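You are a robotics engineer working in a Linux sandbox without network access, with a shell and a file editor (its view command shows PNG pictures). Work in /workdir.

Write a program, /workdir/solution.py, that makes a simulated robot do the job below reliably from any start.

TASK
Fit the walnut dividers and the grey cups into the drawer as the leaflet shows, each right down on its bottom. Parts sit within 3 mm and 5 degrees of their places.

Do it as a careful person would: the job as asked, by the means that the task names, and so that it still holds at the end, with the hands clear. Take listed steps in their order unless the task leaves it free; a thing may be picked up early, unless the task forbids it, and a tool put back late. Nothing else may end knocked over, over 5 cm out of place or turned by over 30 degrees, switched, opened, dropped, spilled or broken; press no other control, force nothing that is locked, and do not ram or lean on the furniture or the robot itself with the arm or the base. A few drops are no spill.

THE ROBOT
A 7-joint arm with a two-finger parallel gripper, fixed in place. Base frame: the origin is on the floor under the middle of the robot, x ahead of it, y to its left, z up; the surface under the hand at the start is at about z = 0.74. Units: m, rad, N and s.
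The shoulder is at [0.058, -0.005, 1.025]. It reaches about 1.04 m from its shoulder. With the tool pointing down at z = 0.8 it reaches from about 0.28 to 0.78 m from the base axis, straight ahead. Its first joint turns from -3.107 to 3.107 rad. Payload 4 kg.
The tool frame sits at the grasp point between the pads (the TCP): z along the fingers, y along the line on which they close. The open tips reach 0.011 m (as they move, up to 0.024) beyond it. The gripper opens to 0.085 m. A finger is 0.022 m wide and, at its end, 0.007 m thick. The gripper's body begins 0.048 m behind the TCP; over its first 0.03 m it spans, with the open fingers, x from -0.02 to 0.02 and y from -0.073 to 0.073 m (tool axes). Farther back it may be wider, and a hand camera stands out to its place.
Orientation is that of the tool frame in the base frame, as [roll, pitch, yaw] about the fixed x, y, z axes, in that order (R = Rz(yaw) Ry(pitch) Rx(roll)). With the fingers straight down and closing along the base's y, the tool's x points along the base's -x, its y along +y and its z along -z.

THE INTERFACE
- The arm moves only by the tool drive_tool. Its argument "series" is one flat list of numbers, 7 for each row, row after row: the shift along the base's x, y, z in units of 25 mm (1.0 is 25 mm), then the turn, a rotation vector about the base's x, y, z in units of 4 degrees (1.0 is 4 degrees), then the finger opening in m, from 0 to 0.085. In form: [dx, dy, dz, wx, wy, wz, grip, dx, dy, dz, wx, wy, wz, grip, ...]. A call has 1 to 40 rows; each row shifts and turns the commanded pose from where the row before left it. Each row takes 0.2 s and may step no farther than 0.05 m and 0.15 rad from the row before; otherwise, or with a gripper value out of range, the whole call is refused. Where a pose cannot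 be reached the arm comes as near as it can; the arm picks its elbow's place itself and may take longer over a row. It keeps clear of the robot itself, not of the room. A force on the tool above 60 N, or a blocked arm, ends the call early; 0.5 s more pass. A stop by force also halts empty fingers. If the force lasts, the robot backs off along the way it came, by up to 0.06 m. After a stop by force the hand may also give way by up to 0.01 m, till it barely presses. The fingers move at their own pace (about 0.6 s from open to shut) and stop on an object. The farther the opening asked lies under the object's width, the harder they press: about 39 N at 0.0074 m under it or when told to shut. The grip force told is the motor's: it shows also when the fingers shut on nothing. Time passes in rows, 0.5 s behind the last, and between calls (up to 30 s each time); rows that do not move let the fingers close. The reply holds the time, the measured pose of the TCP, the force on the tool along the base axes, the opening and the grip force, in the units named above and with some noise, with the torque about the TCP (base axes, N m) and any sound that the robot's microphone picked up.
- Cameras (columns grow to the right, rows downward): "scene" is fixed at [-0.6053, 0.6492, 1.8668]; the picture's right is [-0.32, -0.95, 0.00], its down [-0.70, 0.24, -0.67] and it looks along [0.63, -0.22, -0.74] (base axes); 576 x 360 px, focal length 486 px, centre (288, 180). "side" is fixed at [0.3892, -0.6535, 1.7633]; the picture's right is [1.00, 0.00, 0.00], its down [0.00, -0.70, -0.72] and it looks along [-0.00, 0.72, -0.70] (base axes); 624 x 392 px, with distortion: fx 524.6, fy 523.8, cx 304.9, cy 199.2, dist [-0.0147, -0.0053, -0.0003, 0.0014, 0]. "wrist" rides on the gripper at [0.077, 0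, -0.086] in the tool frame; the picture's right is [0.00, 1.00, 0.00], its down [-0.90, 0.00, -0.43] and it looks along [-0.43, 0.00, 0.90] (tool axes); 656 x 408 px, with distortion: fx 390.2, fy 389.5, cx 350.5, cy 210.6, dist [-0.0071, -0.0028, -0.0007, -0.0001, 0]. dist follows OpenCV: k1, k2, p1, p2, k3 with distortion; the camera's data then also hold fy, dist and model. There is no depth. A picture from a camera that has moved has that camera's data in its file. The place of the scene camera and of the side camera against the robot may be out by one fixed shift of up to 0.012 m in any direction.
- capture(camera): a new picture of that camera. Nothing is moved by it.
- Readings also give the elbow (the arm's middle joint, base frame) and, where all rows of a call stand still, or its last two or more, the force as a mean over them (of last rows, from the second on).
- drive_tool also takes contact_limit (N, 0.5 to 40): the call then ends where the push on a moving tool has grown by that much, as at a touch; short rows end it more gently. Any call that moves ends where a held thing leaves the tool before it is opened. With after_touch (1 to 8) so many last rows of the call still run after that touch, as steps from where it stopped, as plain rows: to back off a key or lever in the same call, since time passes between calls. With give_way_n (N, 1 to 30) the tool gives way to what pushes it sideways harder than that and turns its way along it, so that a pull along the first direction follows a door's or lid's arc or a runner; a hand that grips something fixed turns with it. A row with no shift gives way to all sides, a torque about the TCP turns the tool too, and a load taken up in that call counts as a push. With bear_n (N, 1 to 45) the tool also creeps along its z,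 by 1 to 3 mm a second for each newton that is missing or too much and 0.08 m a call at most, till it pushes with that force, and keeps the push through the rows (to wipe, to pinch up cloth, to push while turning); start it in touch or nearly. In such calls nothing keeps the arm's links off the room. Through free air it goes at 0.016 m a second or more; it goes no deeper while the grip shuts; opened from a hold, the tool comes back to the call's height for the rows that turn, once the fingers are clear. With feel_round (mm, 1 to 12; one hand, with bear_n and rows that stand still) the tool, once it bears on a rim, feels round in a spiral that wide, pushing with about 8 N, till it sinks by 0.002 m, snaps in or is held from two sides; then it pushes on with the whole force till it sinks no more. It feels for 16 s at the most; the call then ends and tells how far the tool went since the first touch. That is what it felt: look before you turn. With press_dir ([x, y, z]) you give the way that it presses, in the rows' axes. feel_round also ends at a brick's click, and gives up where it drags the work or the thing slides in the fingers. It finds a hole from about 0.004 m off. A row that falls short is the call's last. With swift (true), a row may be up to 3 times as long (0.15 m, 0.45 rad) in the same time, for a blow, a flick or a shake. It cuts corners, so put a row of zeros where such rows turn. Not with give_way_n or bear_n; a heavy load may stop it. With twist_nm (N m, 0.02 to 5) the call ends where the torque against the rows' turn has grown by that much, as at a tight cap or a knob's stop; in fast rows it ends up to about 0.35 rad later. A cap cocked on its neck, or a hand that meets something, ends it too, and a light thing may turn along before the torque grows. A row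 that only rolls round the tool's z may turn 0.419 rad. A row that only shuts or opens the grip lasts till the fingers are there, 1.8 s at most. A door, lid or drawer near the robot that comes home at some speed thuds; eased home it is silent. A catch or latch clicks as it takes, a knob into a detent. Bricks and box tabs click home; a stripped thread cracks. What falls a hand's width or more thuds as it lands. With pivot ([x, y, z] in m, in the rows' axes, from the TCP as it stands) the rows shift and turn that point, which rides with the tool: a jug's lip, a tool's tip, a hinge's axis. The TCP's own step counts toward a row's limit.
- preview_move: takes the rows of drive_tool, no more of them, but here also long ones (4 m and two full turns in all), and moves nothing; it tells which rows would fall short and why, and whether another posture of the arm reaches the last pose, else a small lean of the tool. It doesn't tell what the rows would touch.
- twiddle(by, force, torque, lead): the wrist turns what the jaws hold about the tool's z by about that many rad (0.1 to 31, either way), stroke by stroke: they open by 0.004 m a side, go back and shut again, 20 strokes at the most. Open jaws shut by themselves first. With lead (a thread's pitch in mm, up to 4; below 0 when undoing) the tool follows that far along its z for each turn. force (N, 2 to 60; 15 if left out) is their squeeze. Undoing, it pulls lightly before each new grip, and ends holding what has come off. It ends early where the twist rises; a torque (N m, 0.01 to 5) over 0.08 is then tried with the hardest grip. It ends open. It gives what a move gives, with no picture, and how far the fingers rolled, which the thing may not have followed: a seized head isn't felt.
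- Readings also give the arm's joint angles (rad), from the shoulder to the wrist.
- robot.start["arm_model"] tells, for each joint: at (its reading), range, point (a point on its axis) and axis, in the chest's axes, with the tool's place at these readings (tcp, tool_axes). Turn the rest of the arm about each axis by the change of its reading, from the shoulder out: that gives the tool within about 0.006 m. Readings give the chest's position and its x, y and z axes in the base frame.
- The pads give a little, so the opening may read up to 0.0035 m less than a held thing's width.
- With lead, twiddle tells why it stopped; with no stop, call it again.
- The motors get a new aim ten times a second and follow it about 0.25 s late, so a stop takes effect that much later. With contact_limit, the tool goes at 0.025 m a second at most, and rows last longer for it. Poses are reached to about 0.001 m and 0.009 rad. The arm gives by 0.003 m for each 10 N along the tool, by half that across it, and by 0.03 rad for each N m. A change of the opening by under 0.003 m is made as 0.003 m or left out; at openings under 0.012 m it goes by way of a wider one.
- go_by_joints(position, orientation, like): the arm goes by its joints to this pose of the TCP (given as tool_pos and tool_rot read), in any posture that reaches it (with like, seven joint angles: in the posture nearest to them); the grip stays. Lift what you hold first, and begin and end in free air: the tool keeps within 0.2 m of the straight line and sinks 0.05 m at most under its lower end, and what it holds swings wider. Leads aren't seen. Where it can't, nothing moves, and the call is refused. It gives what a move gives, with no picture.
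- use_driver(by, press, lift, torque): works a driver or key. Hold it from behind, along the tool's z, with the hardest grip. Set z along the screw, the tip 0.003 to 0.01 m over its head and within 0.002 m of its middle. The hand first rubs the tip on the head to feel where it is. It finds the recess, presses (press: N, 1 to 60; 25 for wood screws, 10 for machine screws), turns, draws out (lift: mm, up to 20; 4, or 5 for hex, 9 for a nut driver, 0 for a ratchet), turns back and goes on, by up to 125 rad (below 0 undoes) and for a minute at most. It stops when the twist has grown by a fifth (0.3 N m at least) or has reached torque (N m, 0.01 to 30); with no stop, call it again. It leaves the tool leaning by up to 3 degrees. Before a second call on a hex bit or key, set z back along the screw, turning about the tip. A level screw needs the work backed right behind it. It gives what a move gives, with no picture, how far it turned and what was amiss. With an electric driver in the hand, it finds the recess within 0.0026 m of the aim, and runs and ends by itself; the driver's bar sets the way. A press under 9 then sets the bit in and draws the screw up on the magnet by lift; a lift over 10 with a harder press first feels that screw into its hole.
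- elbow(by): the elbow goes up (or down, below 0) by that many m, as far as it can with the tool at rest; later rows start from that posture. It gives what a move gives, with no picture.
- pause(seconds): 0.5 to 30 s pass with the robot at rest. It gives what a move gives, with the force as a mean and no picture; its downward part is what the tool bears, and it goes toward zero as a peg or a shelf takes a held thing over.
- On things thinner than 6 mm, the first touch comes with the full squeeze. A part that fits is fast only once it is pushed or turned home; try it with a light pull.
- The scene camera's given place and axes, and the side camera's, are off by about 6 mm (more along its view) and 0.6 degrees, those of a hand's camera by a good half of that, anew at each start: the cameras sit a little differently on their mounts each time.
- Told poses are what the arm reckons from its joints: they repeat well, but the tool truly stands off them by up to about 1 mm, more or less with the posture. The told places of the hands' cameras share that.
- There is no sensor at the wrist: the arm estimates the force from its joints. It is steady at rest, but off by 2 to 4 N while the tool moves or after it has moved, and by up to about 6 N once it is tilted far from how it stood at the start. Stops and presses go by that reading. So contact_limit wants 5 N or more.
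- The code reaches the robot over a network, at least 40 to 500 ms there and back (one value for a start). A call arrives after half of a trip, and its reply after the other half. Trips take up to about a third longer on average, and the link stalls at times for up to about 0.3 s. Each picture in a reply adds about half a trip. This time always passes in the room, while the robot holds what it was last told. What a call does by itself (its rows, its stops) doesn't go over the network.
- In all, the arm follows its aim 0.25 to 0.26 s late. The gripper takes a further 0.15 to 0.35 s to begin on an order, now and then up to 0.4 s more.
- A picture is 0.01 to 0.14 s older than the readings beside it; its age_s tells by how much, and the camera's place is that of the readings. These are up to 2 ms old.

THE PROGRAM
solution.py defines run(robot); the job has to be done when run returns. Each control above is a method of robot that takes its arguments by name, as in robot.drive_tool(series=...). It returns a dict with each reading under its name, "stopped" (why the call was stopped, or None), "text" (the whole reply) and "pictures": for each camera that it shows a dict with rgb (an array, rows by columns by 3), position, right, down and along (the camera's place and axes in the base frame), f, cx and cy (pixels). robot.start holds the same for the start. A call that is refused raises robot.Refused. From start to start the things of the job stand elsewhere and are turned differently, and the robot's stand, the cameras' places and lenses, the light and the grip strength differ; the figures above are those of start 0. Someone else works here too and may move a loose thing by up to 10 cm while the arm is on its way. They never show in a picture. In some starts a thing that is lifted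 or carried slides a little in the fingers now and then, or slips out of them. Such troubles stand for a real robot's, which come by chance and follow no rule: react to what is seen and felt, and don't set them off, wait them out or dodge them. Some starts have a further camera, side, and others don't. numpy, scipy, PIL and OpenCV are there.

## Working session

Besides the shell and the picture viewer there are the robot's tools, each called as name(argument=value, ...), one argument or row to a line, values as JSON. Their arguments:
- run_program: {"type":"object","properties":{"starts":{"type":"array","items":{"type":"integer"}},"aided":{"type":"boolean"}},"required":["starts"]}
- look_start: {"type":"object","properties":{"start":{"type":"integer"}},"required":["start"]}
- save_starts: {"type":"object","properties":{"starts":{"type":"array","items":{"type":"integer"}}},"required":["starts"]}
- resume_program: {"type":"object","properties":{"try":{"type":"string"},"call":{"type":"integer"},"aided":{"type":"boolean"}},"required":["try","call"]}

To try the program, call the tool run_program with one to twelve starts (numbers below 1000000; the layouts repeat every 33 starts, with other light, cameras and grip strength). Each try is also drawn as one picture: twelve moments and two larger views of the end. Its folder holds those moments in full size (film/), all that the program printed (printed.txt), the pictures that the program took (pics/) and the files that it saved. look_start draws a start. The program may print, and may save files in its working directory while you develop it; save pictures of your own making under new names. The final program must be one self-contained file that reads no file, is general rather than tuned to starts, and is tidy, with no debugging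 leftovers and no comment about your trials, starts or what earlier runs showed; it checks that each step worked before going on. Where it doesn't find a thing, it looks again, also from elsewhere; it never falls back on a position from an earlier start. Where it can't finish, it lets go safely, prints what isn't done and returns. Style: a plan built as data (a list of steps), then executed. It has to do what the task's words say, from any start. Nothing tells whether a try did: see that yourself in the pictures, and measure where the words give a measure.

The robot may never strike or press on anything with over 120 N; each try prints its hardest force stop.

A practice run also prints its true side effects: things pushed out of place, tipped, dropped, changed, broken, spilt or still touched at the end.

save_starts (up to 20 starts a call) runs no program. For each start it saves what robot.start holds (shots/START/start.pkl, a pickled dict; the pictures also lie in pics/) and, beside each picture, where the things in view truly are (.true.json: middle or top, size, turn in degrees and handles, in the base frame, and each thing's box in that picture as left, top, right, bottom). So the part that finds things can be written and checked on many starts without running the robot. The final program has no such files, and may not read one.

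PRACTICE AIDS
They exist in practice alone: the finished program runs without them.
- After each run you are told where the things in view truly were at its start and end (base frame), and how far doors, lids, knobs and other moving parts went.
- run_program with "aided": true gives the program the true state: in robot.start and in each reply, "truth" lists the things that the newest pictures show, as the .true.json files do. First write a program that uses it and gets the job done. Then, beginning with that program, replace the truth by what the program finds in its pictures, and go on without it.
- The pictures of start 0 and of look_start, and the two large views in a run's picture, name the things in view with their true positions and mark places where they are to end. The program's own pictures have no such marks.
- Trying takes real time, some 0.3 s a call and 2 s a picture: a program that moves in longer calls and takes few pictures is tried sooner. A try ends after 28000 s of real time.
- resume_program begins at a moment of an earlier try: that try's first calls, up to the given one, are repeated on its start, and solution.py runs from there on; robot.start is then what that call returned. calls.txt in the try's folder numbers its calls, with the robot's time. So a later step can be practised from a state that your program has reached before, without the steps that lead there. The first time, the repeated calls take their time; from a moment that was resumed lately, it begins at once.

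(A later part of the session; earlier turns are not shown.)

```bash
cd /workdir; cat src/p4_job.py
```

```text
# -------------------------------------------------------------------------- choosing a grasp

# grip: the tool's pose in the part's frame; goal: the part's next pose; spare: how far over the goal it is let go
Grasp = namedtuple("Grasp", "cost part grip goal spare", defaults=[0.0])


def seat_of(step, turn=0):
    return pose(step.x * MM, step.y * MM, FLOOR, (step.turn + turn) * DEG)


def width_of(kind, grip):
    return abs(grip[:3, 1]) @ np.ptp(KINDS[kind].solid.bounds, axis=1)


def jaws(kind, grip):
    """The openings for going round a part, holding it and letting it go."""
    width = width_of(kind, grip)
    if width < 0.02:
        return width + 8 * MM, 0.0, width + 8 * MM
    return width + 14 * MM, width - (3 if kind == "cup" else 8) * MM, width + 6 * MM


def grip_on(kind, side, tilt, bite):
    """The tool's pose in the part's frame, with the camera toward one side and tilted up on it."""
    tips = KINDS[kind].solid.bounds[2, 1] - bite * MM + 11 * MM * abs(np.sin(tilt))
    at_tips = pose(z=tips, yaw=side * DEG) @ pitched(-tilt) @ FINGERS_DOWN
    return at_tips @ pose(z=-tip_reach(width_of(kind, at_tips)))


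def seating_grasps(step, part, drawer):
    """Grasps by the faces that take a standing part to its place. The fingers cannot follow a cup into its cell."""
    kind = KINDS[step.kind]
    for own in (0, 90) if step.kind == "cup" else (0,):
        turned = part._replace(pose=part.pose @ pose(yaw=own * DEG))
        for side, tilt, bite in lattice((0, 180), np.arange(-20, 51, 2) * DEG, kind.bites):
            grip = grip_on(step.kind, side, tilt, bite)
            cost = abs(tilt) + max(0, -tilt) + 0.2 * DEG * (25 - bite) ** 1.5
            spare = (bite - 12) * MM if step.kind == "cup" else 0.0
            for turn in kind.turns:
                yield Grasp(cost, turned, grip, drawer @ seat_of(step, turn), spare)


def standing_grasps(part, slots):
    """Grasps by the ends that take a short divider to an empty slot."""
    for side, tilt in lattice((90, 270), np.arange(-20, 51, 10) * DEG):
        grip = grip_on(part.kind, side, tilt, 22)
        for slot in slots:
            for turn in (0, np.pi):
                yield Grasp(abs(tilt) + norm(slot[:3, 3] - part.pose[:3, 3]), part, grip, slot @ pose(yaw=turn))


def clearance(tool, opening, bodies):
    points = carry(tool, hand_points(opening))
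    return min([solid.distance(carry(inv(T), points)) for solid, T in bodies
                if solid.distance(carry(inv(T), tool[None, :3, 3])) < 0.15], default=1.0)


def choose_grasp(grasps, bodies):
    """The easiest of the grasps that have reach and room at both ends of the way, or None."""
    options = []
    for grasp in grasps:
        taking, leaving = grasp.part.pose @ grasp.grip, raised(grasp.goal @ grasp.grip, grasp.spare)
        short = max(0, stretch(raised(taking, 20 * MM)) - 0.724)
        if short < 25 * MM and 0.3 < stretch(leaving) and stretch(raised(leaving, 0.1)) < 0.724:
            rolls = abs(roll(taking)), abs(roll(leaving))
            if max(rolls) < 150 * DEG:
                cost = grasp.cost + short / MM * 3 * DEG + 0.2 * stretch(taking) + 0.03 * sum(rolls)
                options.append((cost, grasp, taking, leaving))
    for _, grasp, taking, leaving in sorted(options, key=lambda option: option[0]):
        wide, _, free = jaws(grasp.part.kind, grasp.grip)
        others = apart_from(bodies, grasp.part)
        if clearance(leaving, free, others) > 1.5 * MM and clearance(taking, wide, others) > 2.5 * MM:
            return grasp
    return None


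def apart_from(bodies, part):
    return [(solid, T) for solid, T in bodies
            if solid is not KINDS[part.kind].solid or norm(T[:3, 3] - part.pose[:3, 3]) > 10 * MM]


# ------------------------------------------------------------------------ a part in the hand

class Load:
    """A part in the fingers. It may slide down in them, and it swivels easily about their tips."""

    SLIDES = (0.3, 1.5, 8, 0.1, 0.3, 0.4), [pose(z=-depth * MM) for depth in (0, 4, 8, 12, 16)]
    SWIVELS = (0.3, 1, 0.3, 0.1, 8, 0.4), [pitched(angle * DEG) for angle in (0, -4, 4, -8, 8)]

    def __init__(self, grasp, held, home):
        self.grasp, self.home, self.kind = grasp, home, grasp.part.kind
        self.solid = KINDS[self.kind].solid
        self.half = self.solid.bounds[0, 1]
        self.held = self.seen = held        # in the tool frame: as reckoned, and as the last picture had it
        self.slid = 0.0

    def moved(self, T, change):
        pivot = pose(*carry(inv(self.seen), (0, 0, 0.02)))
        return T @ pivot @ change @ inv(pivot)

    def compare(self, view, motions, others=()):
        """Which of these motions since the last picture fits this one best: its match, and its shift and turn."""
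        (doubt, starts), guess = motions, view.tool @ self.seen
        pivot = pose(*carry(inv(self.seen), (0, 0, 0.02)))
        fits = [fit([view], self.solid, guess, doubt, others, (7, 5, 3, 2, 2), self.moved(guess, start), pivot)
                for start in starts]
        found = max(fits, key=lambda f: f.match + 0.05 * (f is fits[0]))
        return found.match, untwist(inv(guess @ pivot) @ found.pose @ pivot)

    def slide(self, depth):
        self.slid += depth
        self.held = self.held @ pose(z=-depth)

    def check(self, view):
        """Takes in a slide since the grasp. Tells how far beside the middle of the fingers the part appears."""
        match, change = self.compare(view, self.SLIDES)
        note("   hand", match, change / U)
        if match < 0.75 * KINDS[self.kind].match or change[2] > 4 * MM:
            raise Trouble(f"the {self.kind} does not sit in the fingers as it was taken")
        self.held = self.moved(self.held, pose(yaw=change[5]))
        if change[2] < -3 * MM:
            self.slide(-change[2] - 0.7 * MM)
        self.seen = self.moved(self.seen, twist(change))
        aside = self.seen[1, 3] - self.held[1, 3]
        self.seen = pose(y=-aside) @ self.seen
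        return aside

    def follow(self, view, others):
        """Takes in a slide or a swivel since the last picture."""
        (match, swivel), (rival, slide) = (self.compare(view, m, others) for m in (self.SWIVELS, self.SLIDES))
        note("   follow", match, swivel[4] / DEG, rival, slide[2] / MM)
        if slide[2] < -2 * MM and rival > match - 0.03 and (rival > match + 0.05 or abs(swivel[4]) > 1.5 * DEG):
            self.slide(-slide[2])
            self.seen = self.moved(self.seen, twist(slide))
            if rival < match + 0.05:
                raise Trouble(f"the {self.kind} has moved in the fingers")
        else:
            self.held = self.moved(self.held, pitched(swivel[4]))
            self.seen = self.moved(self.seen, twist(swivel))


CARRY = 0.91                # a height of the TCP at which a held part clears the drawer
GENTLE = 7                  # N
# Where to try next if a part does not go in: mm away from the end that was held up, and mm across.
OFFSETS = [(0, 0), (0.7, 0), (0.3, 0.8), (0.3, -0.8), (1.5, 0), (0.7, 1.5), (0.7, -1.5)]
RUB = [(0, 0), (1, 0), (1, 1), (0, 1), (-1, 1), (-1, 0), (-1, -1), (0, -1), (1, -1), (0, 0),
       (-1, 1), (-1, -1), (0, 0), (1, 1), (0, 0)]


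def ledges(step):
    """The heights of a part's bottom at which it has to slip into grooves, notches or a cell."""
    if step.kind == "long divider":
        return [WALL]
    if step.kind == "crossbar":
        return [WALL, FLOOR + PLATE / 2]
    return [WALL, FLOOR + PLATE] if step.y or step.kind == "cup" else [FLOOR + PLATE]


class Insertion:
    """Lowers the part in hand into its place, ledge by ledge."""

    def __init__(self, job, step):
        self.job, self.arm, self.load = job, job.arm, job.load
        self.seat, self.ledges = inv(job.drawer) @ job.load.grasp.goal, ledges(step)
        self.margin = 4 * MM + self.load.half * DEG         # above a ledge, the part is clear of it
        self.depth = 3 * MM + self.load.half * 3 * DEG      # below it, an end that is held up shows
        self.inward = -np.sign(step.y) * self.seat[1, :2] * (step.kind == "short divider")
        self.shift = np.zeros(2)
        self.steer_by_load()

    def steer_by_load(self):
        self.unslid = self.load.held @ pose(z=self.load.slid)

    def at(self, height, aside=(0, 0), yaw=0):
        """The tool's pose that has the part's bottom at this height over the table."""
        part = pose(*(self.shift + aside), height - FLOOR + self.load.slid, yaw)
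        return self.job.drawer @ self.seat @ part @ inv(self.unslid)

    def offset(self):
        return untwist(inv(self.job.drawer @ self.seat) @ self.arm.tool @ self.load.held)

    def ends(self):
        bottom = [(-self.load.half, 0, 0), (self.load.half, 0, 0)]
        return carry(inv(self.job.drawer) @ self.arm.tool @ self.load.held, bottom)[:, 2]

    def height(self):
        return self.ends().mean()

    def see_drawer(self, view):
        found = fit([view], self.job.filled, self.job.drawer, (2, 2, 0.5, 0.05, 0.05, 0.3),
                    [(self.load.solid, view.tool @ self.load.seen)], pivot=pose(*self.seat[:2, 3], WALL))
        note("   drawer", found.match, untwist(inv(self.job.drawer @ self.seat) @ found.pose @ self.seat) / U, "ends", self.ends() / MM, true_part(self.arm.tool @ self.load.held))
        if found.match > 0.55:
            self.job.drawer = found.pose
        return found.match > 0.55

    def approach(self):
        for _ in range(3):
            self.arm.travel(self.at(FRONT + self.margin + 2 * MM), CARRY)
            view = self.arm.look()
            self.arm.mount = pose(y=-self.load.check(view)) @ self.arm.mount
            view.camera = view.tool @ self.arm.mount
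            if self.see_drawer(view):
                return
            self.job.find_drawer()
        raise Trouble("the drawer is not where it was")

    def line_up(self, height):
        """Over the place. The wrist ignores small turns, so it is brought to its heading by larger ones."""
        self.steer_by_load()
        self.arm.glide(self.arm.rows_to(self.at(height), 0.015))
        self.arm.anchor()
        for kick in (1.2, -1.5, 1.8, -2.1, 2.4, -2.7):
            note("   settle", self.offset() / U)
            if abs(self.offset()[5]) * self.load.half < 0.4 * MM:
                break
            self.arm.glide([self.at(height, yaw=kick * DEG), self.at(height)])

    def push(self, ledge, below):
        """Down past a ledge. Once one end is in, a long part swings a little so that the other finds its groove."""
        start = min(ledge + self.margin, self.height())
        rows = self.arm.rows_to(self.at(start), 5 * MM)
        rows += [self.at(height) for height in np.arange(start, below - 3 * MM, -1.5 * MM)[1:]]
        for n, height in enumerate(np.arange(below - 4 * MM, below - self.depth, -MM)):
            rows.append(self.at(height, yaw=(1, 0, -1, 0)[n % 4] * DEG * (self.load.half > 0.05)))
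        free = self.arm.drive(rows + [self.at(below - self.depth)], contact_limit=GENTLE)
        note("  push", ledge / MM, self.shift / MM, free, self.offset() / U, self.arm.force)
        if not free and ledge != self.ledges[0]:
            pressed = self.height() - 3 * MM
            self.arm.drive([self.at(pressed, 1.5 * MM * np.array(aside)) for aside in RUB])
            note("  rub", pressed / MM, self.offset() / U, self.arm.force)
            if self.height() < pressed + MM:
                free = self.arm.line(self.at(below - self.depth), 1.5 * MM, contact_limit=GENTLE)
                note("  push on", free, self.offset() / U, self.arm.force)

    def clear(self, ledge):
        """Gets both ends past a ledge. A picture may make too much of a slide, so a slid part goes deeper."""
        first, held_up = ledge == self.ledges[0], 0
        base = 0.6 * MM * self.inward if first else self.shift
        for away, across in OFFSETS:
            self.shift = base + np.array([-held_up * away, across]) * MM
            if first:
                self.line_up(ledge + self.margin)
            below = ledge - min(self.load.slid, 4 * MM)
            self.push(ledge, below)
            view = self.arm.look()
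            self.load.follow(view, [(self.job.filled, self.job.drawer)])
            self.see_drawer(view)
            if self.ends().max() < below - self.depth / 2 - 0.5 * MM:
                self.shift = self.shift - 0.6 * MM * self.inward * first
                return
            slope = np.diff(self.ends())[0]
            held_up = np.sign(slope) * (abs(slope) > self.depth / 2)
            swivel = abs(untwist(inv(self.unslid) @ self.load.held)[4])
            note("  FAILED", ledge / MM, "swivel", swivel / DEG, "held up", held_up)
            if first:
                self.arm.line(raised(self.arm.aim, ledge + self.margin - self.ends().min()), 6 * MM)
            elif swivel > 4 * DEG:
                break
            else:
                self.arm.line(raised(self.arm.aim, 4 * MM))
        raise Trouble(f"the {self.load.kind} does not go in")

    def sink(self):
        """Down till the part meets the floor, or as far as the fingers may go."""
        lowest = FLOOR - self.load.slid + (self.load.grasp.spare or -3 * MM)
        rows = self.arm.rows_to(self.at(min(FLOOR + 16 * MM, self.height())), 4 * MM)
        rows += [self.at(height) for height in np.arange(lowest, min(FLOOR + 16 * MM, self.height()), 1.5 * MM)[::-1]]
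        free = self.arm.drive(rows, contact_limit=GENTLE)
        note("  sink", self.shift / MM, free, self.offset() / U, self.arm.force)

    def run(self):
        self.approach()
        for ledge in self.ledges:
            self.clear(ledge)
        self.sink()


# ----------------------------------------------------------------------------------- the job

STRAIGHT_DOWN = 17 * DEG    # the tool's tilt at which the camera looks straight down
SURVEY = [(-0.28, -0.06), (-0.45, -0.06), (-0.45, 0.18), (-0.3, 0.18), (-0.08, 0.18), (0.16, 0.18),
          (0.38, 0.18), (0.42, -0.06), (0.26, -0.06)]


class Job:
    def __init__(self, robot):
        self.robot, self.arm = robot, Arm(robot)
        self.drawer, self.filled, self.parts, self.slots, self.load = None, DRAWER, [], [], None
        self.surveys = 0

    def bodies(self):
        return [(self.filled, self.drawer)] + [(KINDS[p.kind].solid, p.pose) for p in self.parts]

    def look_at(self, frame, x, y, distance, facing=90, tilt=STRAIGHT_DOWN):
        """A picture of the point x, y of a frame on the table."""
        like = pose(yaw=yaw_of(frame) + facing * DEG) @ pitched(-tilt) @ FINGERS_DOWN
        self.arm.travel(self.arm.viewpoint(carry(frame, [x, y, 0.05]), distance, like), CARRY)
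        return self.arm.look()

    def places_to_look(self):
        """Where the drawer was last, where the scene camera has it, and then all round the robot's front."""
        if self.drawer is not None:
            yield self.drawer
        spotted = spot_drawer([View(self.robot.capture(camera="scene")["pictures"]["scene"])])
        if spotted is not None:
            yield spotted
        for side in np.array([30, 0, 60, -30]) * DEG:
            yield pose(z=TABLE_Z, yaw=side) @ pose(0.5, yaw=-np.pi / 2)

    def find_drawer(self):
        for rough in self.places_to_look():
            for _ in range(2):
                view = self.look_at(rough, 0, 0, 0.42)
                rough = spot_drawer([view])
                if rough is None:
                    break
                found = fit([view], self.filled, rough, (10, 10, 5, 0.5, 0.5, 3), reaches=(10, 8, 6, 4, 3, 2))
                note("drawer", found.match, untwist(found.pose) / MM)
                if found.match > 0.55:
                    self.drawer = pose(*found.pose[:2, 3], TABLE_Z, yaw_of(found.pose))
                    return view, found
        raise Trouble("the drawer is nowhere to be seen")

    def calibrate(self):
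        """Finds the drawer, and learns from it how the camera sits on the hand."""
        for _ in range(3):
            views, fits = map(list, zip(self.find_drawer()))
            for x, y, facing in [(0.1, 0, 90), (0.1, 0, 180), (-0.1, 0, 90), (-0.1, 0, 0)]:
                views.append(self.look_at(self.drawer, x, y, 0.24, facing, 0))
                fits.append(search(views[-1:], DRAWER, fits[0].pose, (8, 8, 5, 0.5, 0.5, 1), span=8 * MM))
                if abs(self.arm.joints[2]) > 0.4:
                    self.arm.move_elbow(0.2)
            if min(found.match for found in fits) > 0.55:
                correction, self.drawer = calibrate(views, fits)
                self.arm.mount = self.arm.mount @ correction
                note("calib", [(round(float(f.match), 2), f.count) for f in fits], untwist(correction) / U, untwist(self.drawer) / MM)
                return
        raise Trouble("the drawer cannot be made out")

    def survey(self):
        """Looks for the loose parts, each time from other places."""
        shift = 0.06 * np.array([np.sin(2.4 * self.surveys), np.cos(2.4 * self.surveys)]) * (self.surveys > 0)
        self.surveys += 1
        self.parts = spot_parts([self.look_at(self.drawer, *(point + shift), 0.40) for point in SURVEY], self.drawer)
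        self.slots = [slot for slot in self.slots if all(norm(slot[:2, 3] - p.pose[:2, 3]) > 0.02 for p in self.parts)]
        note("survey", len(self.parts), [(p.kind[:2], *(carry(inv(self.drawer), p.pose[:3, 3])[:2] / MM).round().astype(int).tolist()) for p in self.parts])

    def pick(self, grasp):
        """Looks at the part from close by, takes it and lifts it clear."""
        arm, part, kind = self.arm, grasp.part, KINDS[grasp.part.kind]
        tool, half = part.pose @ grasp.grip, kind.solid.bounds[0, 1]
        end = carry(part.pose, [half * grasp.grip[0, 0], 0, kind.solid.bounds[2, 1]])
        arm.grip = WIDE_OPEN
        arm.travel(arm.viewpoint(end, 0.14 + 0.7 * half, tool, 11 * DEG), CARRY)
        found = search([arm.look()], kind.solid, part.pose, (5, 5, 0.3, 0.1, 0.1, 4), apart_from(self.bodies(), part), 4 * MM)
        note("PICK", part.kind, "tilt", np.degrees(np.arccos(-tool[2, 2])), "roll", roll(tool) / DEG, "seen", found.match, found.count, untwist(inv(part.pose) @ found.pose) / U, true_part(found.pose))
        if found.match < kind.match:
            raise Trouble(f"the {part.kind} is not where it was")

        tool = found.pose @ grasp.grip
        tips = carry(tool, [0, 0, 0.02])
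        over = lambda height: within_reach(raised(tool, height), tips + [0, 0, height], 0.73)
        arm.grip, tight, _ = jaws(part.kind, grasp.grip)
        arm.travel(over(36 * MM))
        if not arm.line(over(0), 5 * MM, contact_limit=10):
            raise Trouble(f"the fingers met something beside the {part.kind}")
        arm.set_grip(tight)
        if arm.squeeze < 10 and tight:
            arm.set_grip(tight - 3.5 * MM)
        note("shut", arm.opening / MM, difference(tool, arm.tool) / U, arm.force, arm.squeeze)
        if abs(arm.opening - width_of(part.kind, grasp.grip)) > 3.5 * MM:
            raise Trouble(f"the fingers did not close on the {part.kind}")

        # The fingers square the part and bring it to their middle; the rest of their error stays.
        held = inv(grasp.grip @ twist(untwist(inv(tool) @ arm.tool) * (1, 0, 1, 0, 1, 0)))
        home = arm.tool @ held
        self.load = Load(grasp, held, pose(*home[:3, 3], yaw_of(home)))
        self.parts = [p for p in self.parts if norm(p.pose[:3, 3] - part.pose[:3, 3]) > MM]
        if not arm.drive([over(height * MM) for height in (2, 5, 10, 16, 24, 36, 50, 60)]):
            raise Trouble(f"the {part.kind} did not come up: {arm.stopped}")

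    def holds(self):
        return self.load is not None and self.arm.opening > width_of(self.load.kind, self.load.grasp.grip) - 4 * MM

    def let_go(self):
        """Opens the fingers a little and draws them up."""
        self.arm.set_grip(min(self.arm.opening + 7 * MM, WIDE_OPEN))
        self.load = None
        self.arm.line(raised(self.arm.aim, 0.06))

    def put_down(self, goal):
        """Stands the part in hand in a slot, or a cup on the table."""
        arm, load = self.arm, self.load
        arm.line(raised(arm.aim, max(0, CARRY - arm.aim[2, 3])), 6 * MM)
        over = lambda height, across=0: within_reach(
            goal @ pose(0, across * MM, height) @ inv(load.held), carry(goal, [0, 0, height + 0.02]), 0.73)
        arm.travel(over(45 * MM), CARRY)
        _, change = load.compare(arm.look(), load.SLIDES)
        load.slide(-change[2] * (change[2] < -3 * MM))
        arm.anchor()
        for across in (0, 1, -1, 2, -2, 3, -3):
            arm.glide(arm.rows_to(over(24 * MM, across), 0.01))
            arm.line(over(-7 * MM, across), 2 * MM, contact_limit=GENTLE)
            height = (inv(goal) @ arm.tool @ load.held)[2, 3]
            note("put down", across, height / MM, load.slid / MM, arm.force)
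            if height < 7 * MM or load.kind == "cup":
                break
        self.parts.append(Part(load.kind, goal))
        self.slots = [slot for slot in self.slots if norm(slot[:3, 3] - goal[:3, 3]) > 10 * MM]
        self.let_go()

    def take(self, step):
        """Picks a part for the step. One that has no room for the hand is first stood in another slot."""
        for _ in range(2):
            among = [part for part in self.parts if part.kind == step.kind]
            grasp = choose_grasp((g for p in among for g in seating_grasps(step, p, self.drawer)), self.bodies())
            if grasp:
                return self.pick(grasp)
            if step.kind == "short divider":
                grasp = choose_grasp((g for p in among for g in standing_grasps(p, self.slots)), self.bodies())
            if not grasp:
                break
            self.pick(grasp)
            self.put_down(grasp.goal)
        raise Trouble(f"no {step.kind} is within reach" if among else f"no {step.kind} is to be seen")

    def press_home(self, step):
        """Presses on a part in its place. The height of the touch tells whether it is right down."""
        arm = self.arm
        arm.grip = 0.047 if step.kind == "cup" else 0.0
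        top = carry(self.drawer @ seat_of(step), [0, 0, KINDS[step.kind].solid.bounds[2, 1]])
        touch = pose(*top, heading(arm.aim)) @ FINGERS_DOWN @ pose(z=-tip_reach(arm.grip))
        clear = raised(touch, max(0.035, arm.aim[2, 3] - touch[2, 3]))
        arm.travel(clear)
        for force in (GENTLE, 20):
            rows = arm.rows_to(raised(touch, 4 * MM), 4 * MM) + [raised(touch, h * MM) for h in range(3, -6, -1)]
            arm.drive(rows, contact_limit=force)
            height = arm.tool[2, 3] - touch[2, 3]
            note("  PRESS", height / MM, arm.force, true_part(self.drawer @ seat_of(step)))
            arm.line(clear, 0.015)
            if abs(height) < 2.5 * MM:
                return
        raise Trouble(f"the {step.kind} is not right down in its place")

    def recover(self):
        """Puts back what is still in hand; otherwise looks where everything is now."""
        if self.holds():
            return self.put_down(self.load.home)
        self.let_go()
        self.arm.grip = WIDE_OPEN
        self.find_drawer()
        self.survey()

    def fit_part(self, step):
        for attempt in range(8):
            try:
                if attempt:
                    self.recover()
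                self.take(step)
                Insertion(self, step).run()
                if step.kind in ("crossbar", "short divider"):
                    self.slots.append(self.load.home)
                self.let_go()
                self.press_home(step)
            except (Trouble, self.robot.Refused) as trouble:
                note("TROUBLE", str(trouble)[:100])
                continue
            self.filled = self.filled.joined(KINDS[step.kind].solid, seat_of(step))
            return
        raise Trouble("gave up")


U = np.repeat([MM, DEG], 3)


def run(robot):
    job = Job(robot)
    job.calibrate()
    job.survey()
    for step in PLAN:
        mark(job)
        job.fit_part(step)
    job.arm.grip = WIDE_OPEN
    job.look_at(job.drawer, 0, 0, 0.36)
```

```bash
cd /workdir/dev; ls; cat build.py rec.py ed.py resume.py common.py lg.sh sm.sh show.py plan.py; ls /workdir /workdir/runs 2>/dev/null | head -80
```

```text
build.py
cal.pkl
common.py
ed.py
geo1.pkl
geo1.py
geo2.py
leafchk.py
lg.sh
lib0.py
lib1.py
plan.py
probe1.py
probe2.py
rec.py
resume.py
show.py
sm.sh
sol.py
t1.py
t10.py
t11.py
t12.py
t13.py
t14.py
t15.py
t16.py
t17.py
t18.py
t19.py
t2.py
t20.py
t21.py
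t3.py
t4.py
t5.py
t6.py
t7.py
t8.py
t9.py
vis0.py
x1.py
import sys,glob
src=''.join(open(f).read() for f in sorted(glob.glob('/workdir/src/p[0-9]_*.py')))
open('/workdir/dev/sol.py','w').write(src)
if len(sys.argv)>1:
    extra=''.join(open('/workdir/dev/'+f).read() for f in sys.argv[1:] if f!='final')
    open('/workdir/solution.py','w').write(src+extra)


# ---- development only
import pickle as _pk, os as _os, time as _time, traceback as _tb
np.set_printoptions(precision=2, suppress=True, linewidth=220)
_log = open("log.txt", "w"); _rec = []; _pics = [0]
def note(*a):
    print("#%d p%d" % (len(_rec), _pics[0]), *[round(float(x), 2) if isinstance(x, (float, np.floating)) else x for x in a], file=_log, flush=True)
class _Recorder:
    def __init__(s, r): s.r = r; s.start = r.start; s.Refused = r.Refused
    def __getattr__(s, n):
        def call(**k):
            rep = getattr(s.r, n)(**k); keep = dict(rep)
            if rep.get("pictures"):
                _pics[0] += 1
                keep["pictures"] = {c: {**p, "rgb": cv2.imencode(".png", np.asarray(p["rgb"], np.uint8))[1]} for c, p in rep["pictures"].items()}
            _rec.append((n, k, keep))
            if rep.get("stopped") or "sound" in rep["text"] or "hear" in rep["text"]: note("  !!", n, (rep["stopped"] or "").split(";")[0][:90], [l for l in rep["text"].split("\n") if "sound" in l or "hear" in l])
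            return rep
        return call
_run = run
def run(robot):
    t = _time.time()
    try: _run(_Recorder(robot))
    except BaseException as e: note("CRASH", repr(e), _tb.format_exc().split("\n")[-4:-2]); print(_tb.format_exc())
    finally:
        note("real", _time.time() - t, "cpu", _time.process_time())
        _pk.dump((robot.start, _rec), open("rec.pkl", "wb"))
_marks = []
def mark(job):
    st = {k: v for k, v in job.__dict__.items() if k not in ("robot", "arm", "filled", "parts")}
    st["parts"] = [tuple(p) for p in job.parts]
    _marks.append((_base[0] + len(_rec), st, {k: v for k, v in job.arm.__dict__.items() if k != "robot"}))
    _pk.dump(_marks, open("marks.pkl", "wb")); note("MARK", _base[1] + len(_marks) - 1, "call", _marks[-1][0], "t", _rec and [r[2]["t"] for r in _rec if "t" in r[2]][-1])
_base = [0, 0]

def true_part(T):
    tr = _rec[-1][2].get("truth")
    if not tr: return ""
    c = carry(T, [0, 0, 0.022]); t = min(tr, key=lambda t: norm(c - t["centre"]) + ("block" in t["name"] or "drawer" in t["name"]))
    return "TRUE %s d=%s tilt %s z %s" % (t["name"][:5], (carry(inv(T), t["centre"]) - [0, 0, 0.022]).round(4) * 1000, t["tilt"], np.array(t["foot_top_z"]) * 1000 - 740)
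def sub(p,*pairs):
    p=__import__('glob').glob('/workdir/src/%s*'%p)[0] if not p.startswith('/') else p
    s=open(p).read()
    for a,b in pairs:
        assert s.count(a)==1,(a,s.count(a))
        s=s.replace(a,b)
    open(p,'w').write(s)
def between(p,a,b,new):
    p=__import__('glob').glob('/workdir/src/%s*'%p)[0]
    s=open(p).read(); assert s.count(a)==1,(a,s.count(a)); i=s.index(a); j=s.index(b,i) if b else len(s)
    open(p,'w').write(s[:i]+new+s[j:])
# usage: resume.py RUN MARK [LAST] -> solution.py that goes on from that mark
import sys,glob,pickle,base64,subprocess
d=glob.glob('/workdir/runs/%s*'%sys.argv[1])[0]; marks=pickle.load(open(d+'/marks.pkl','rb')); k=int(sys.argv[2]); last=int(sys.argv[3]) if len(sys.argv)>3 else 13
first=int([l for l in open(d+'/log.txt') if 'MARK' in l][0].split()[3]); m=marks[k-first]
src=''.join(open(f).read() for f in sorted(glob.glob('/workdir/src/p[0-9]_*.py')))
src+='''

def run(robot):
    import base64
    call, st, arm = _pk.loads(base64.b64decode(%r)); _base[:] = call, %d
    job = Job.__new__(Job); job.robot = robot; job.__dict__.update(st); job.parts = [Part(*p) for p in st["parts"]]
    job.arm = Arm.__new__(Arm); job.arm.__dict__.update(arm); job.arm.robot = robot
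    job.filled = DRAWER; job.load = None
    for step in PLAN[:%d]: job.filled = job.filled.joined(KINDS[step.kind].solid, seat_of(step))
    for step in PLAN[%d:%d]:
        mark(job)
        job.fit_part(step)
    job.arm.grip = WIDE_OPEN
    job.look_at(job.drawer, 0, 0, 0.36)
'''%(base64.b64encode(pickle.dumps(m)),k,k,k,last)
open('/workdir/solution.py','w').write(src+''.join(open('/workdir/dev/'+f).read() for f in sys.argv[4:]+['rec.py'])); print('try',d.split('/')[-1],'call',m[0])
import pickle, json, glob, numpy as np, cv2
def load(s): return pickle.load(open(f'/workdir/shots/{s}/start.pkl','rb'))
def truth(s):
    out=[]
    for f in sorted(glob.glob(f'/workdir/shots/{s}/pics/*.true.json')):
        for t in json.load(open(f))['things']:
            if not any(t['name']==o['name'] and t['centre']==o['centre'] for o in out): out.append(t)
    return out
def save(name,rgb): cv2.imwrite(f'/workdir/v/{name}.png',np.ascontiguousarray(rgb[...,::-1]))
def sheet(ims,cols):
    h=max(i.shape[0] for i in ims); w=max(i.shape[1] for i in ims)
    rows=(len(ims)+cols-1)//cols
    S=np.zeros((rows*h,cols*w,3),np.uint8)
    for k,i in enumerate(ims):
        S[k//cols*h:k//cols*h+i.shape[0],k%cols*w:k%cols*w+i.shape[1]]=i
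    return S
np.set_printoptions(precision=2,suppress=True,linewidth=200)
def draw(view,items,k=1.5,mask=False):
    import sol
    im=np.clip(view.image,0,255).astype(np.uint8)
    if mask: im[view.free==0,1]=im[view.free==0,1]//2+100
    im=cv2.resize(im,None,fx=k,fy=k,interpolation=cv2.INTER_CUBIC)
    for i,(so,T) in enumerate(items):
        for u in sol.outline(view,so,T,items[:i]+items[i+1:])[1]: cv2.circle(im,tuple(np.round(((u+.5)*k-.5)*16).astype(int)),10,(0,0,255),-1,cv2.LINE_AA,4)
    return im
def record(run):
    d=glob.glob('/workdir/runs/%03d_*'%run)[0] if isinstance(run,int) else run
    st,rec=pickle.load(open(d+'/rec.pkl','rb'))
    return st,rec
def views(run,mount,only=None):
    import sol
    from scipy.spatial.transform import Rotation
    st,rec=record(run); last=st; out=[]
    for i,(n,k,rep) in enumerate(rec):
        if 'tool_pos' in rep: last=rep
        if rep.get('pictures'):
            if only is not None and len(out)+1 not in only: out.append(None); continue
            c,p=list(rep['pictures'].items())[0]; p={**p,'rgb':cv2.imdecode(p['rgb'],1)}
            T=sol.pose(*last['tool_pos']); T[:3,:3]=Rotation.from_euler('xyz',last['tool_rot']).as_matrix()
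            v=sol.View(p,T,mount,last['opening']) if c=='wrist' else sol.View(p); v.rgb=p['rgb']; v.call=i+1; v.truth=rep.get('truth'); out.append(v)
    return out
#!/bin/bash
# compact log of a run
cat /workdir/runs/$1*/log.txt | grep -v -e ' up ' -e ' down ' -e ' open ' -e 'as much as was' -e '^  ' | sed 's/  */ /g; s/\[ /[/g; s/ \]/]/g; s/Step(panel=., kind=//' | cut -c1-${2:-170}
#!/bin/bash
# one-paragraph summary of each run folder
for d in /workdir/runs/$1*; do echo "== $(basename $d) pushes $(grep -c ' push [0-9]' $d/log.txt) failed $(grep -c FAILED $d/log.txt) rubs $(grep -c ' rub' $d/log.txt) last $(grep MARK $d/log.txt | tail -1 | cut -d' ' -f3-4) surveys $(grep ' survey' $d/log.txt | cut -d' ' -f4 | tr '\n' ' ')"; grep -e TROUBLE -e CRASH -e 'put down' -e '!!' $d/log.txt | grep -v 'as much as was asked \[\]' | sed 's/  */ /g' | cut -c1-${2:-130} | head -${3:-12}; done
import sys; sys.path.insert(0,'/workdir/dev')
from common import *
d=glob.glob('/workdir/runs/%s*'%sys.argv[1])[0]; want=[int(a) for a in sys.argv[2:]]
st,rec=record(d); ims=[]; k=0
for n,kw,rep in rec:
    if rep.get('pictures'):
        k+=1
        if k in want:
            im=cv2.imdecode(list(rep['pictures'].values())[0]['rgb'],1).copy(); cv2.putText(im,'p%d'%k,(5,20),0,0.7,(255,0,0),2); ims.append(im)
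save('show',sheet(ims,min(2,len(ims))))
from common import *
import sol,sys
from sol import *
ims=[]
for s in map(int,sys.argv[1:]):
    tr=truth(s); d=[t for t in tr if 'grooved' in t['name']]
    D=pose(*d[0]['centre'][:2],.74,d[0]['yaw']*DEG)@pose(-.0095) if d else spot_drawer([View(load(s)['pictures']['scene'])])[1]
    im=np.full((330,660,3),255,np.uint8)
    px=lambda P:np.c_[360+carry(inv(D),P)[:,0]*550,190-carry(inv(D),P)[:,1]*550].round().astype(np.int32)
    for t in tr:
        T=pose(*t['centre'],t['yaw']*DEG); a,b=np.array(t['size'][:2])/2
        cv2.polylines(im,[px(carry(T,[(a,b,0),(a,-b,0),(-a,-b,0),(-a,b,0)]))],True,(150,60,0) if 'divider' in t['name'] or 'cross' in t['name'] else (0,0,0),1)
    cv2.polylines(im,[px(carry(D,[(.2067,.123,0),(.2067,-.123,0),(.2254,-.123,0),(.2254,.123,0)]))],True,(255,0,0),1)
    c=px(np.array([[0.06,0,0]]))[0]; 
    for r in (0.28,0.72): cv2.circle(im,tuple(map(int,c)),int(r*550),(0,160,0),1)
    cv2.putText(im,str(s),(5,20),0,0.7,(255,0,0),2); ims.append(im)
save('show',sheet(ims,2))
print({(t['name'],tuple(t['size'])) for s in range(33) for t in truth(s)})
/workdir:
dev
pics
runs
shots
solution.py
src
src_024
start0
v

/workdir/runs:
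002_start1
004_start4
005_start4
006_start4
007_start4
008_start15
008_start16
008_start19
008_start2
008_start20
008_start7
009_start16
010_start16
011_start16
012_start4
013_start4
014_start4
015_start4
016_start4
017_start4
018_start4
019_start4
020_start4
021_start0
021_start19
021_start2
021_start5
022_start2
023_start2
024_start1
024_start10
024_start11
024_start12
024_start13
024_start14
024_start2
024_start3
024_start6
024_start7
024_start8
024_start9
026_start1
026_start10
026_start11
026_start13
026_start17
026_start18
026_start19
026_start21
026_start22
026_start23
026_start30
026_start32
```

View /workdir/start0/pics/000_scene.png

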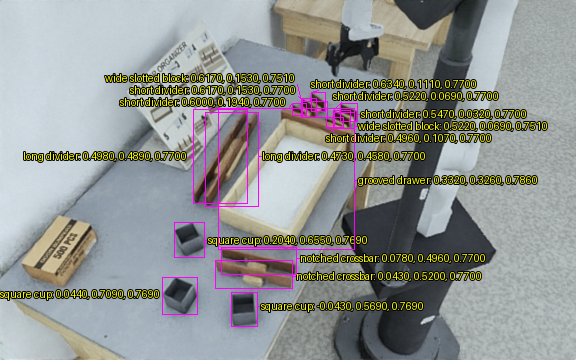

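```bash
cd /workdir/dev; python3 build.py; python3 plan.py 10 19 23 1 21 5; cat /workdir/runs/026_start10/log.txt | cut -c1-200 | sed -n 1,200p | grep -n -e TROUBLE -e PICK -e hand -e '!!' -e survey | head -30; ls /workdir/runs/026_start10 /workdir/runs/026_start10/film
```

```text
3:#30 p15 survey 13 [('cu', -425, -75), ('cu', -537, 10), ('cu', -515, 199), ('lo', 78, 230), ('lo', 70, 191), ('cr', -324, 114), ('cr', -283, 126), ('sh', 348, 87), ('sh', 304, 93), ('sh', 393, 80), ('
5:#32 p16 PICK long divider tilt 0.31 roll 79.08 seen 0.9 215 [ 0.41 -0.81 -0.06  0.02  0.01 -0.1 ] TRUE long  d=[ 0.6  1.6 -0.7] tilt 0 z [ 8. 52.]
7:#38 p17    hand 0.8 [ 0.61 -1.26 -0.93  0.08 -0.01  0.08]
13:#43 p18   !! drive_tool stopped in row 21: the force on the tool changed by as much as was asked []
15:#47 p18   !! drive_tool stopped in row 18: the force on the tool changed by as much as was asked []
18:#50 p19 PICK long divider tilt 0.2 roll 79.66 seen 0.92 232 [ 0.86 -0.05  0.05 -0.    0.01  0.21] TRUE long  d=[-0.  -0.8 -0.6] tilt 0 z [ 8. 52.]
20:#56 p20    hand 0.89 [ 0.26 -0.   -0.38 -0.05 -0.07 -0.02]
26:#61 p21   !! drive_tool stopped in row 21: the force on the tool changed by as much as was asked []
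28:#65 p21   !! drive_tool stopped in row 16: the force on the tool changed by as much as was asked []
31:#68 p22 PICK crossbar tilt 0.1 roll -13.45 seen 0.91 202 [-0.52 -0.37 -0.02  0.06 -0.01 -0.02] TRUE notch d=[ 0.6 -0.7 -1.4] tilt 0 z [ 8. 52.]
33:#73 p22   !! drive_tool stopped in row 6: the held thing left the tool []
34:#73 p22 TROUBLE the arm was stopped on its way: stopped in row 6: the held thing left the tool; the commanded pose i
36:#95 p32 survey 10 [('cu', -424, -75), ('cu', -515, 198), ('cu', -538, 10), ('sh', 348, 87), ('sh', 304, 94), ('sh', 394, 80), ('cr', -324, 113), ('sh', 300, -24), ('sh', 387, -42), ('sh', 343, -33)]
37:#97 p33 PICK crossbar tilt 0.08 roll -16.87 seen 0.91 132 [ 0.15  0.22  0.01 -0.03 -0.02  0.14] TRUE notch d=[-0.1  0.2 -0.6] tilt 0 z [ 8. 52.]
39:#103 p34    hand 0.98 [ 0.    0.02 -3.88 -0.   -0.01  0.02]
48:#110 p36   !! drive_tool stopped in row 9: the force on the tool changed by as much as was asked []
50:#114 p36   !! drive_tool stopped in row 19: the force on the tool changed by as much as was asked []
53:#115 p36 TROUBLE no crossbar is to be seen
55:#137 p46 survey 9 [('cu', -424, -76), ('cu', -536, 9), ('cu', -516, 198), ('sh', 349, 87), ('sh', 303, 94), ('sh', 388, -42), ('sh', 394, 80), ('sh', 299, -24), ('sh', 344, -33)]
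56:#137 p46 TROUBLE no crossbar is to be seen
58:#159 p56 survey 10 [('cu', -423, -72), ('cu', -514, 200), ('cu', -536, 10), ('sh', 305, 94), ('sh', 349, 87), ('sh', 344, -34), ('sh', 394, 80), ('sh', 301, -25), ('sh', 389, -43), ('sh', -490, 356)]
59:#159 p56 TROUBLE no crossbar is to be seen
62:#184 p67 survey 9 [('cu', 504, -10), ('cu', 390, 73), ('cu', 483, -199), ('sh', -333, 24), ('sh', -382, -87), ('sh', -377, 33), ('sh', -338, -94), ('sh', -427, -80), ('sh', -421, 43)]
63:#184 p67 TROUBLE no crossbar is to be seen
65:#206 p77 survey 7 [('cu', -424, -74), ('cu', -515, 199), ('cu', -536, 10), ('sh', 304, 94), ('sh', 300, -24), ('sh', 349, 87), ('sh', 393, 80)]
66:#206 p77 TROUBLE no crossbar is to be seen
68:#229 p87 survey 9 [('cu', 424, 75), ('cu', 538, -10), ('cu', 224, 236), ('sh', -303, -94), ('sh', -299, 24), ('sh', -348, -87), ('sh', -343, 33), ('sh', -392, -80), ('sh', -387, 42)]
69:#229 p87 TROUBLE no crossbar is to be seen
71:#251 p97 survey 4 [('cu', -424, -73), ('cu', -516, 199), ('cu', -537, 9), ('sh', -28, 339)]
72:#251 p97 TROUBLE no crossbar is to be seen
/workdir/runs/026_start10:
calls.txt
film
film.png
log.txt
marks.pkl
pics
printed.txt
rec.pkl
solution.py

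/workdir/runs/026_start10/film:
00_0s.png
01_21s.png
02_46s.png
03_69s.png
04_98s.png
05_128s.png
06_152s.png
07_193s.png
08_243s.png
09_308s.png
10_390s.png
11_479s.pngTraceback (most recent call last):
    m, n = a.shape[-2:]
    ^^^^
ValueError: not enough values to unpack (expected 2, got 1)

During handling of the above exception, another exception occurred:

Traceback (most recent call last):
  File "/workdir/dev/plan.py", line 12, in <module>
    cv2.polylines(im,[px(carry(T,[(a,b,0),(a,-b,0),(-a,-b,0),(-a,b,0)]))],True,(150,60,0) if 'divider' in t['name'] or 'cross' in t['name'] else (0,0,0),1)
                      ~~^^^^^^^^^^^^^^^^^^^^^^^^^^^^^^^^^^^^^^^^^^^^^^^^
  File "/workdir/dev/plan.py", line 9, in <lambda>
    px=lambda P:np.c_[360+carry(inv(D),P)[:,0]*550,190-carry(inv(D),P)[:,1]*550].round().astype(np.int32)
                                ~~~^^^
numpy.linalg.LinAlgError: 1-dimensional array given. Array must be at least two-dimensional
```

View /workdir/v/show.png

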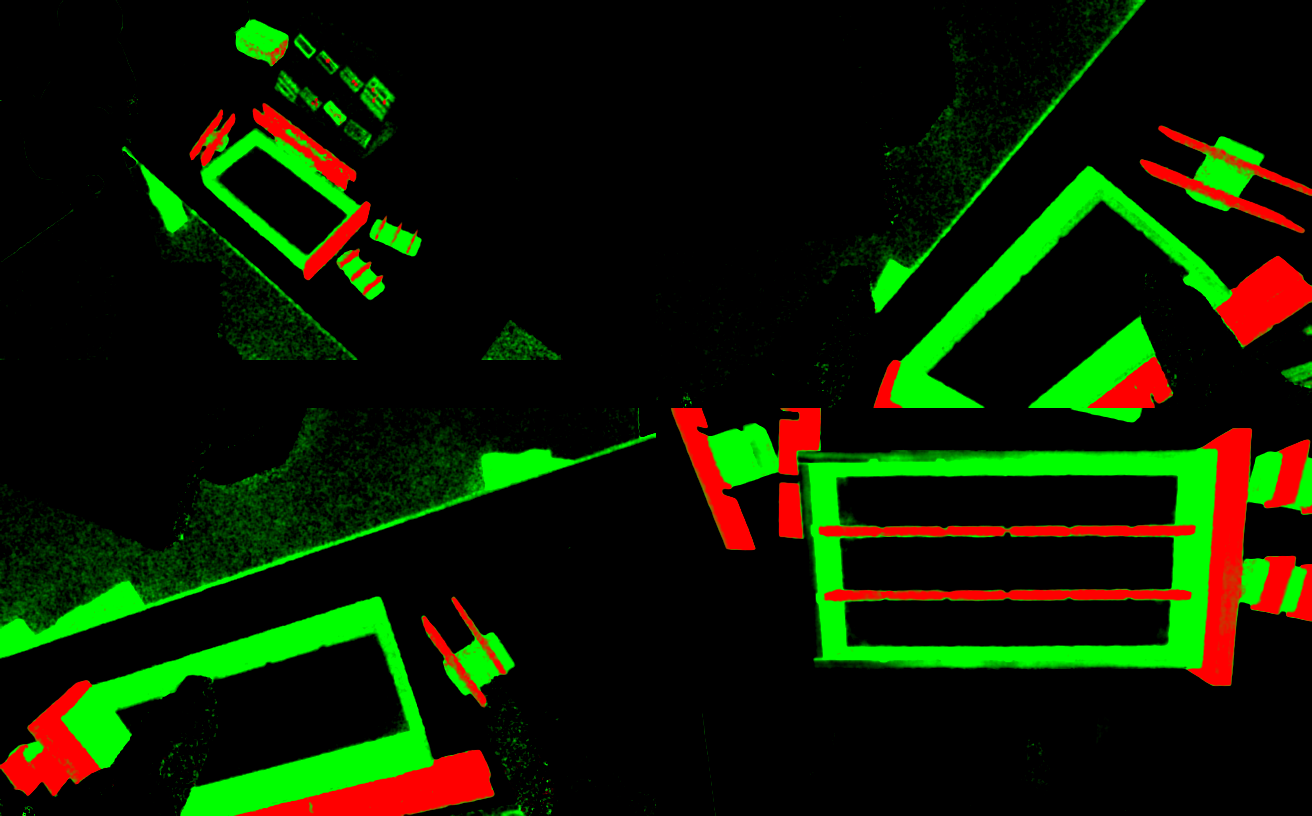

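```bash
cd /workdir/dev; sed -i "s/\]\['scene'\])\])\[1\]/]['scene'])])/" plan.py; python3 plan.py 10 19 23 1 21 5 | cut -c1-900
```

```text
{('square cup', (0.057, 0.057, 0.058)), ('notched crossbar', (0.006, 0.202, 0.044)), ('narrow slotted block', (0.076, 0.048, 0.022)), ('long divider', (0.395, 0.009, 0.044)), ('grooved drawer', (0.433, 0.248, 0.092)), ('long slotted block', (0.072, 0.16, 0.022)), ('drawer leaflet', (0.42, 0.193, 0.265)), ('wide slotted block', (0.13, 0.05, 0.022)), ('short divider', (0.006, 0.065, 0.044))}
```

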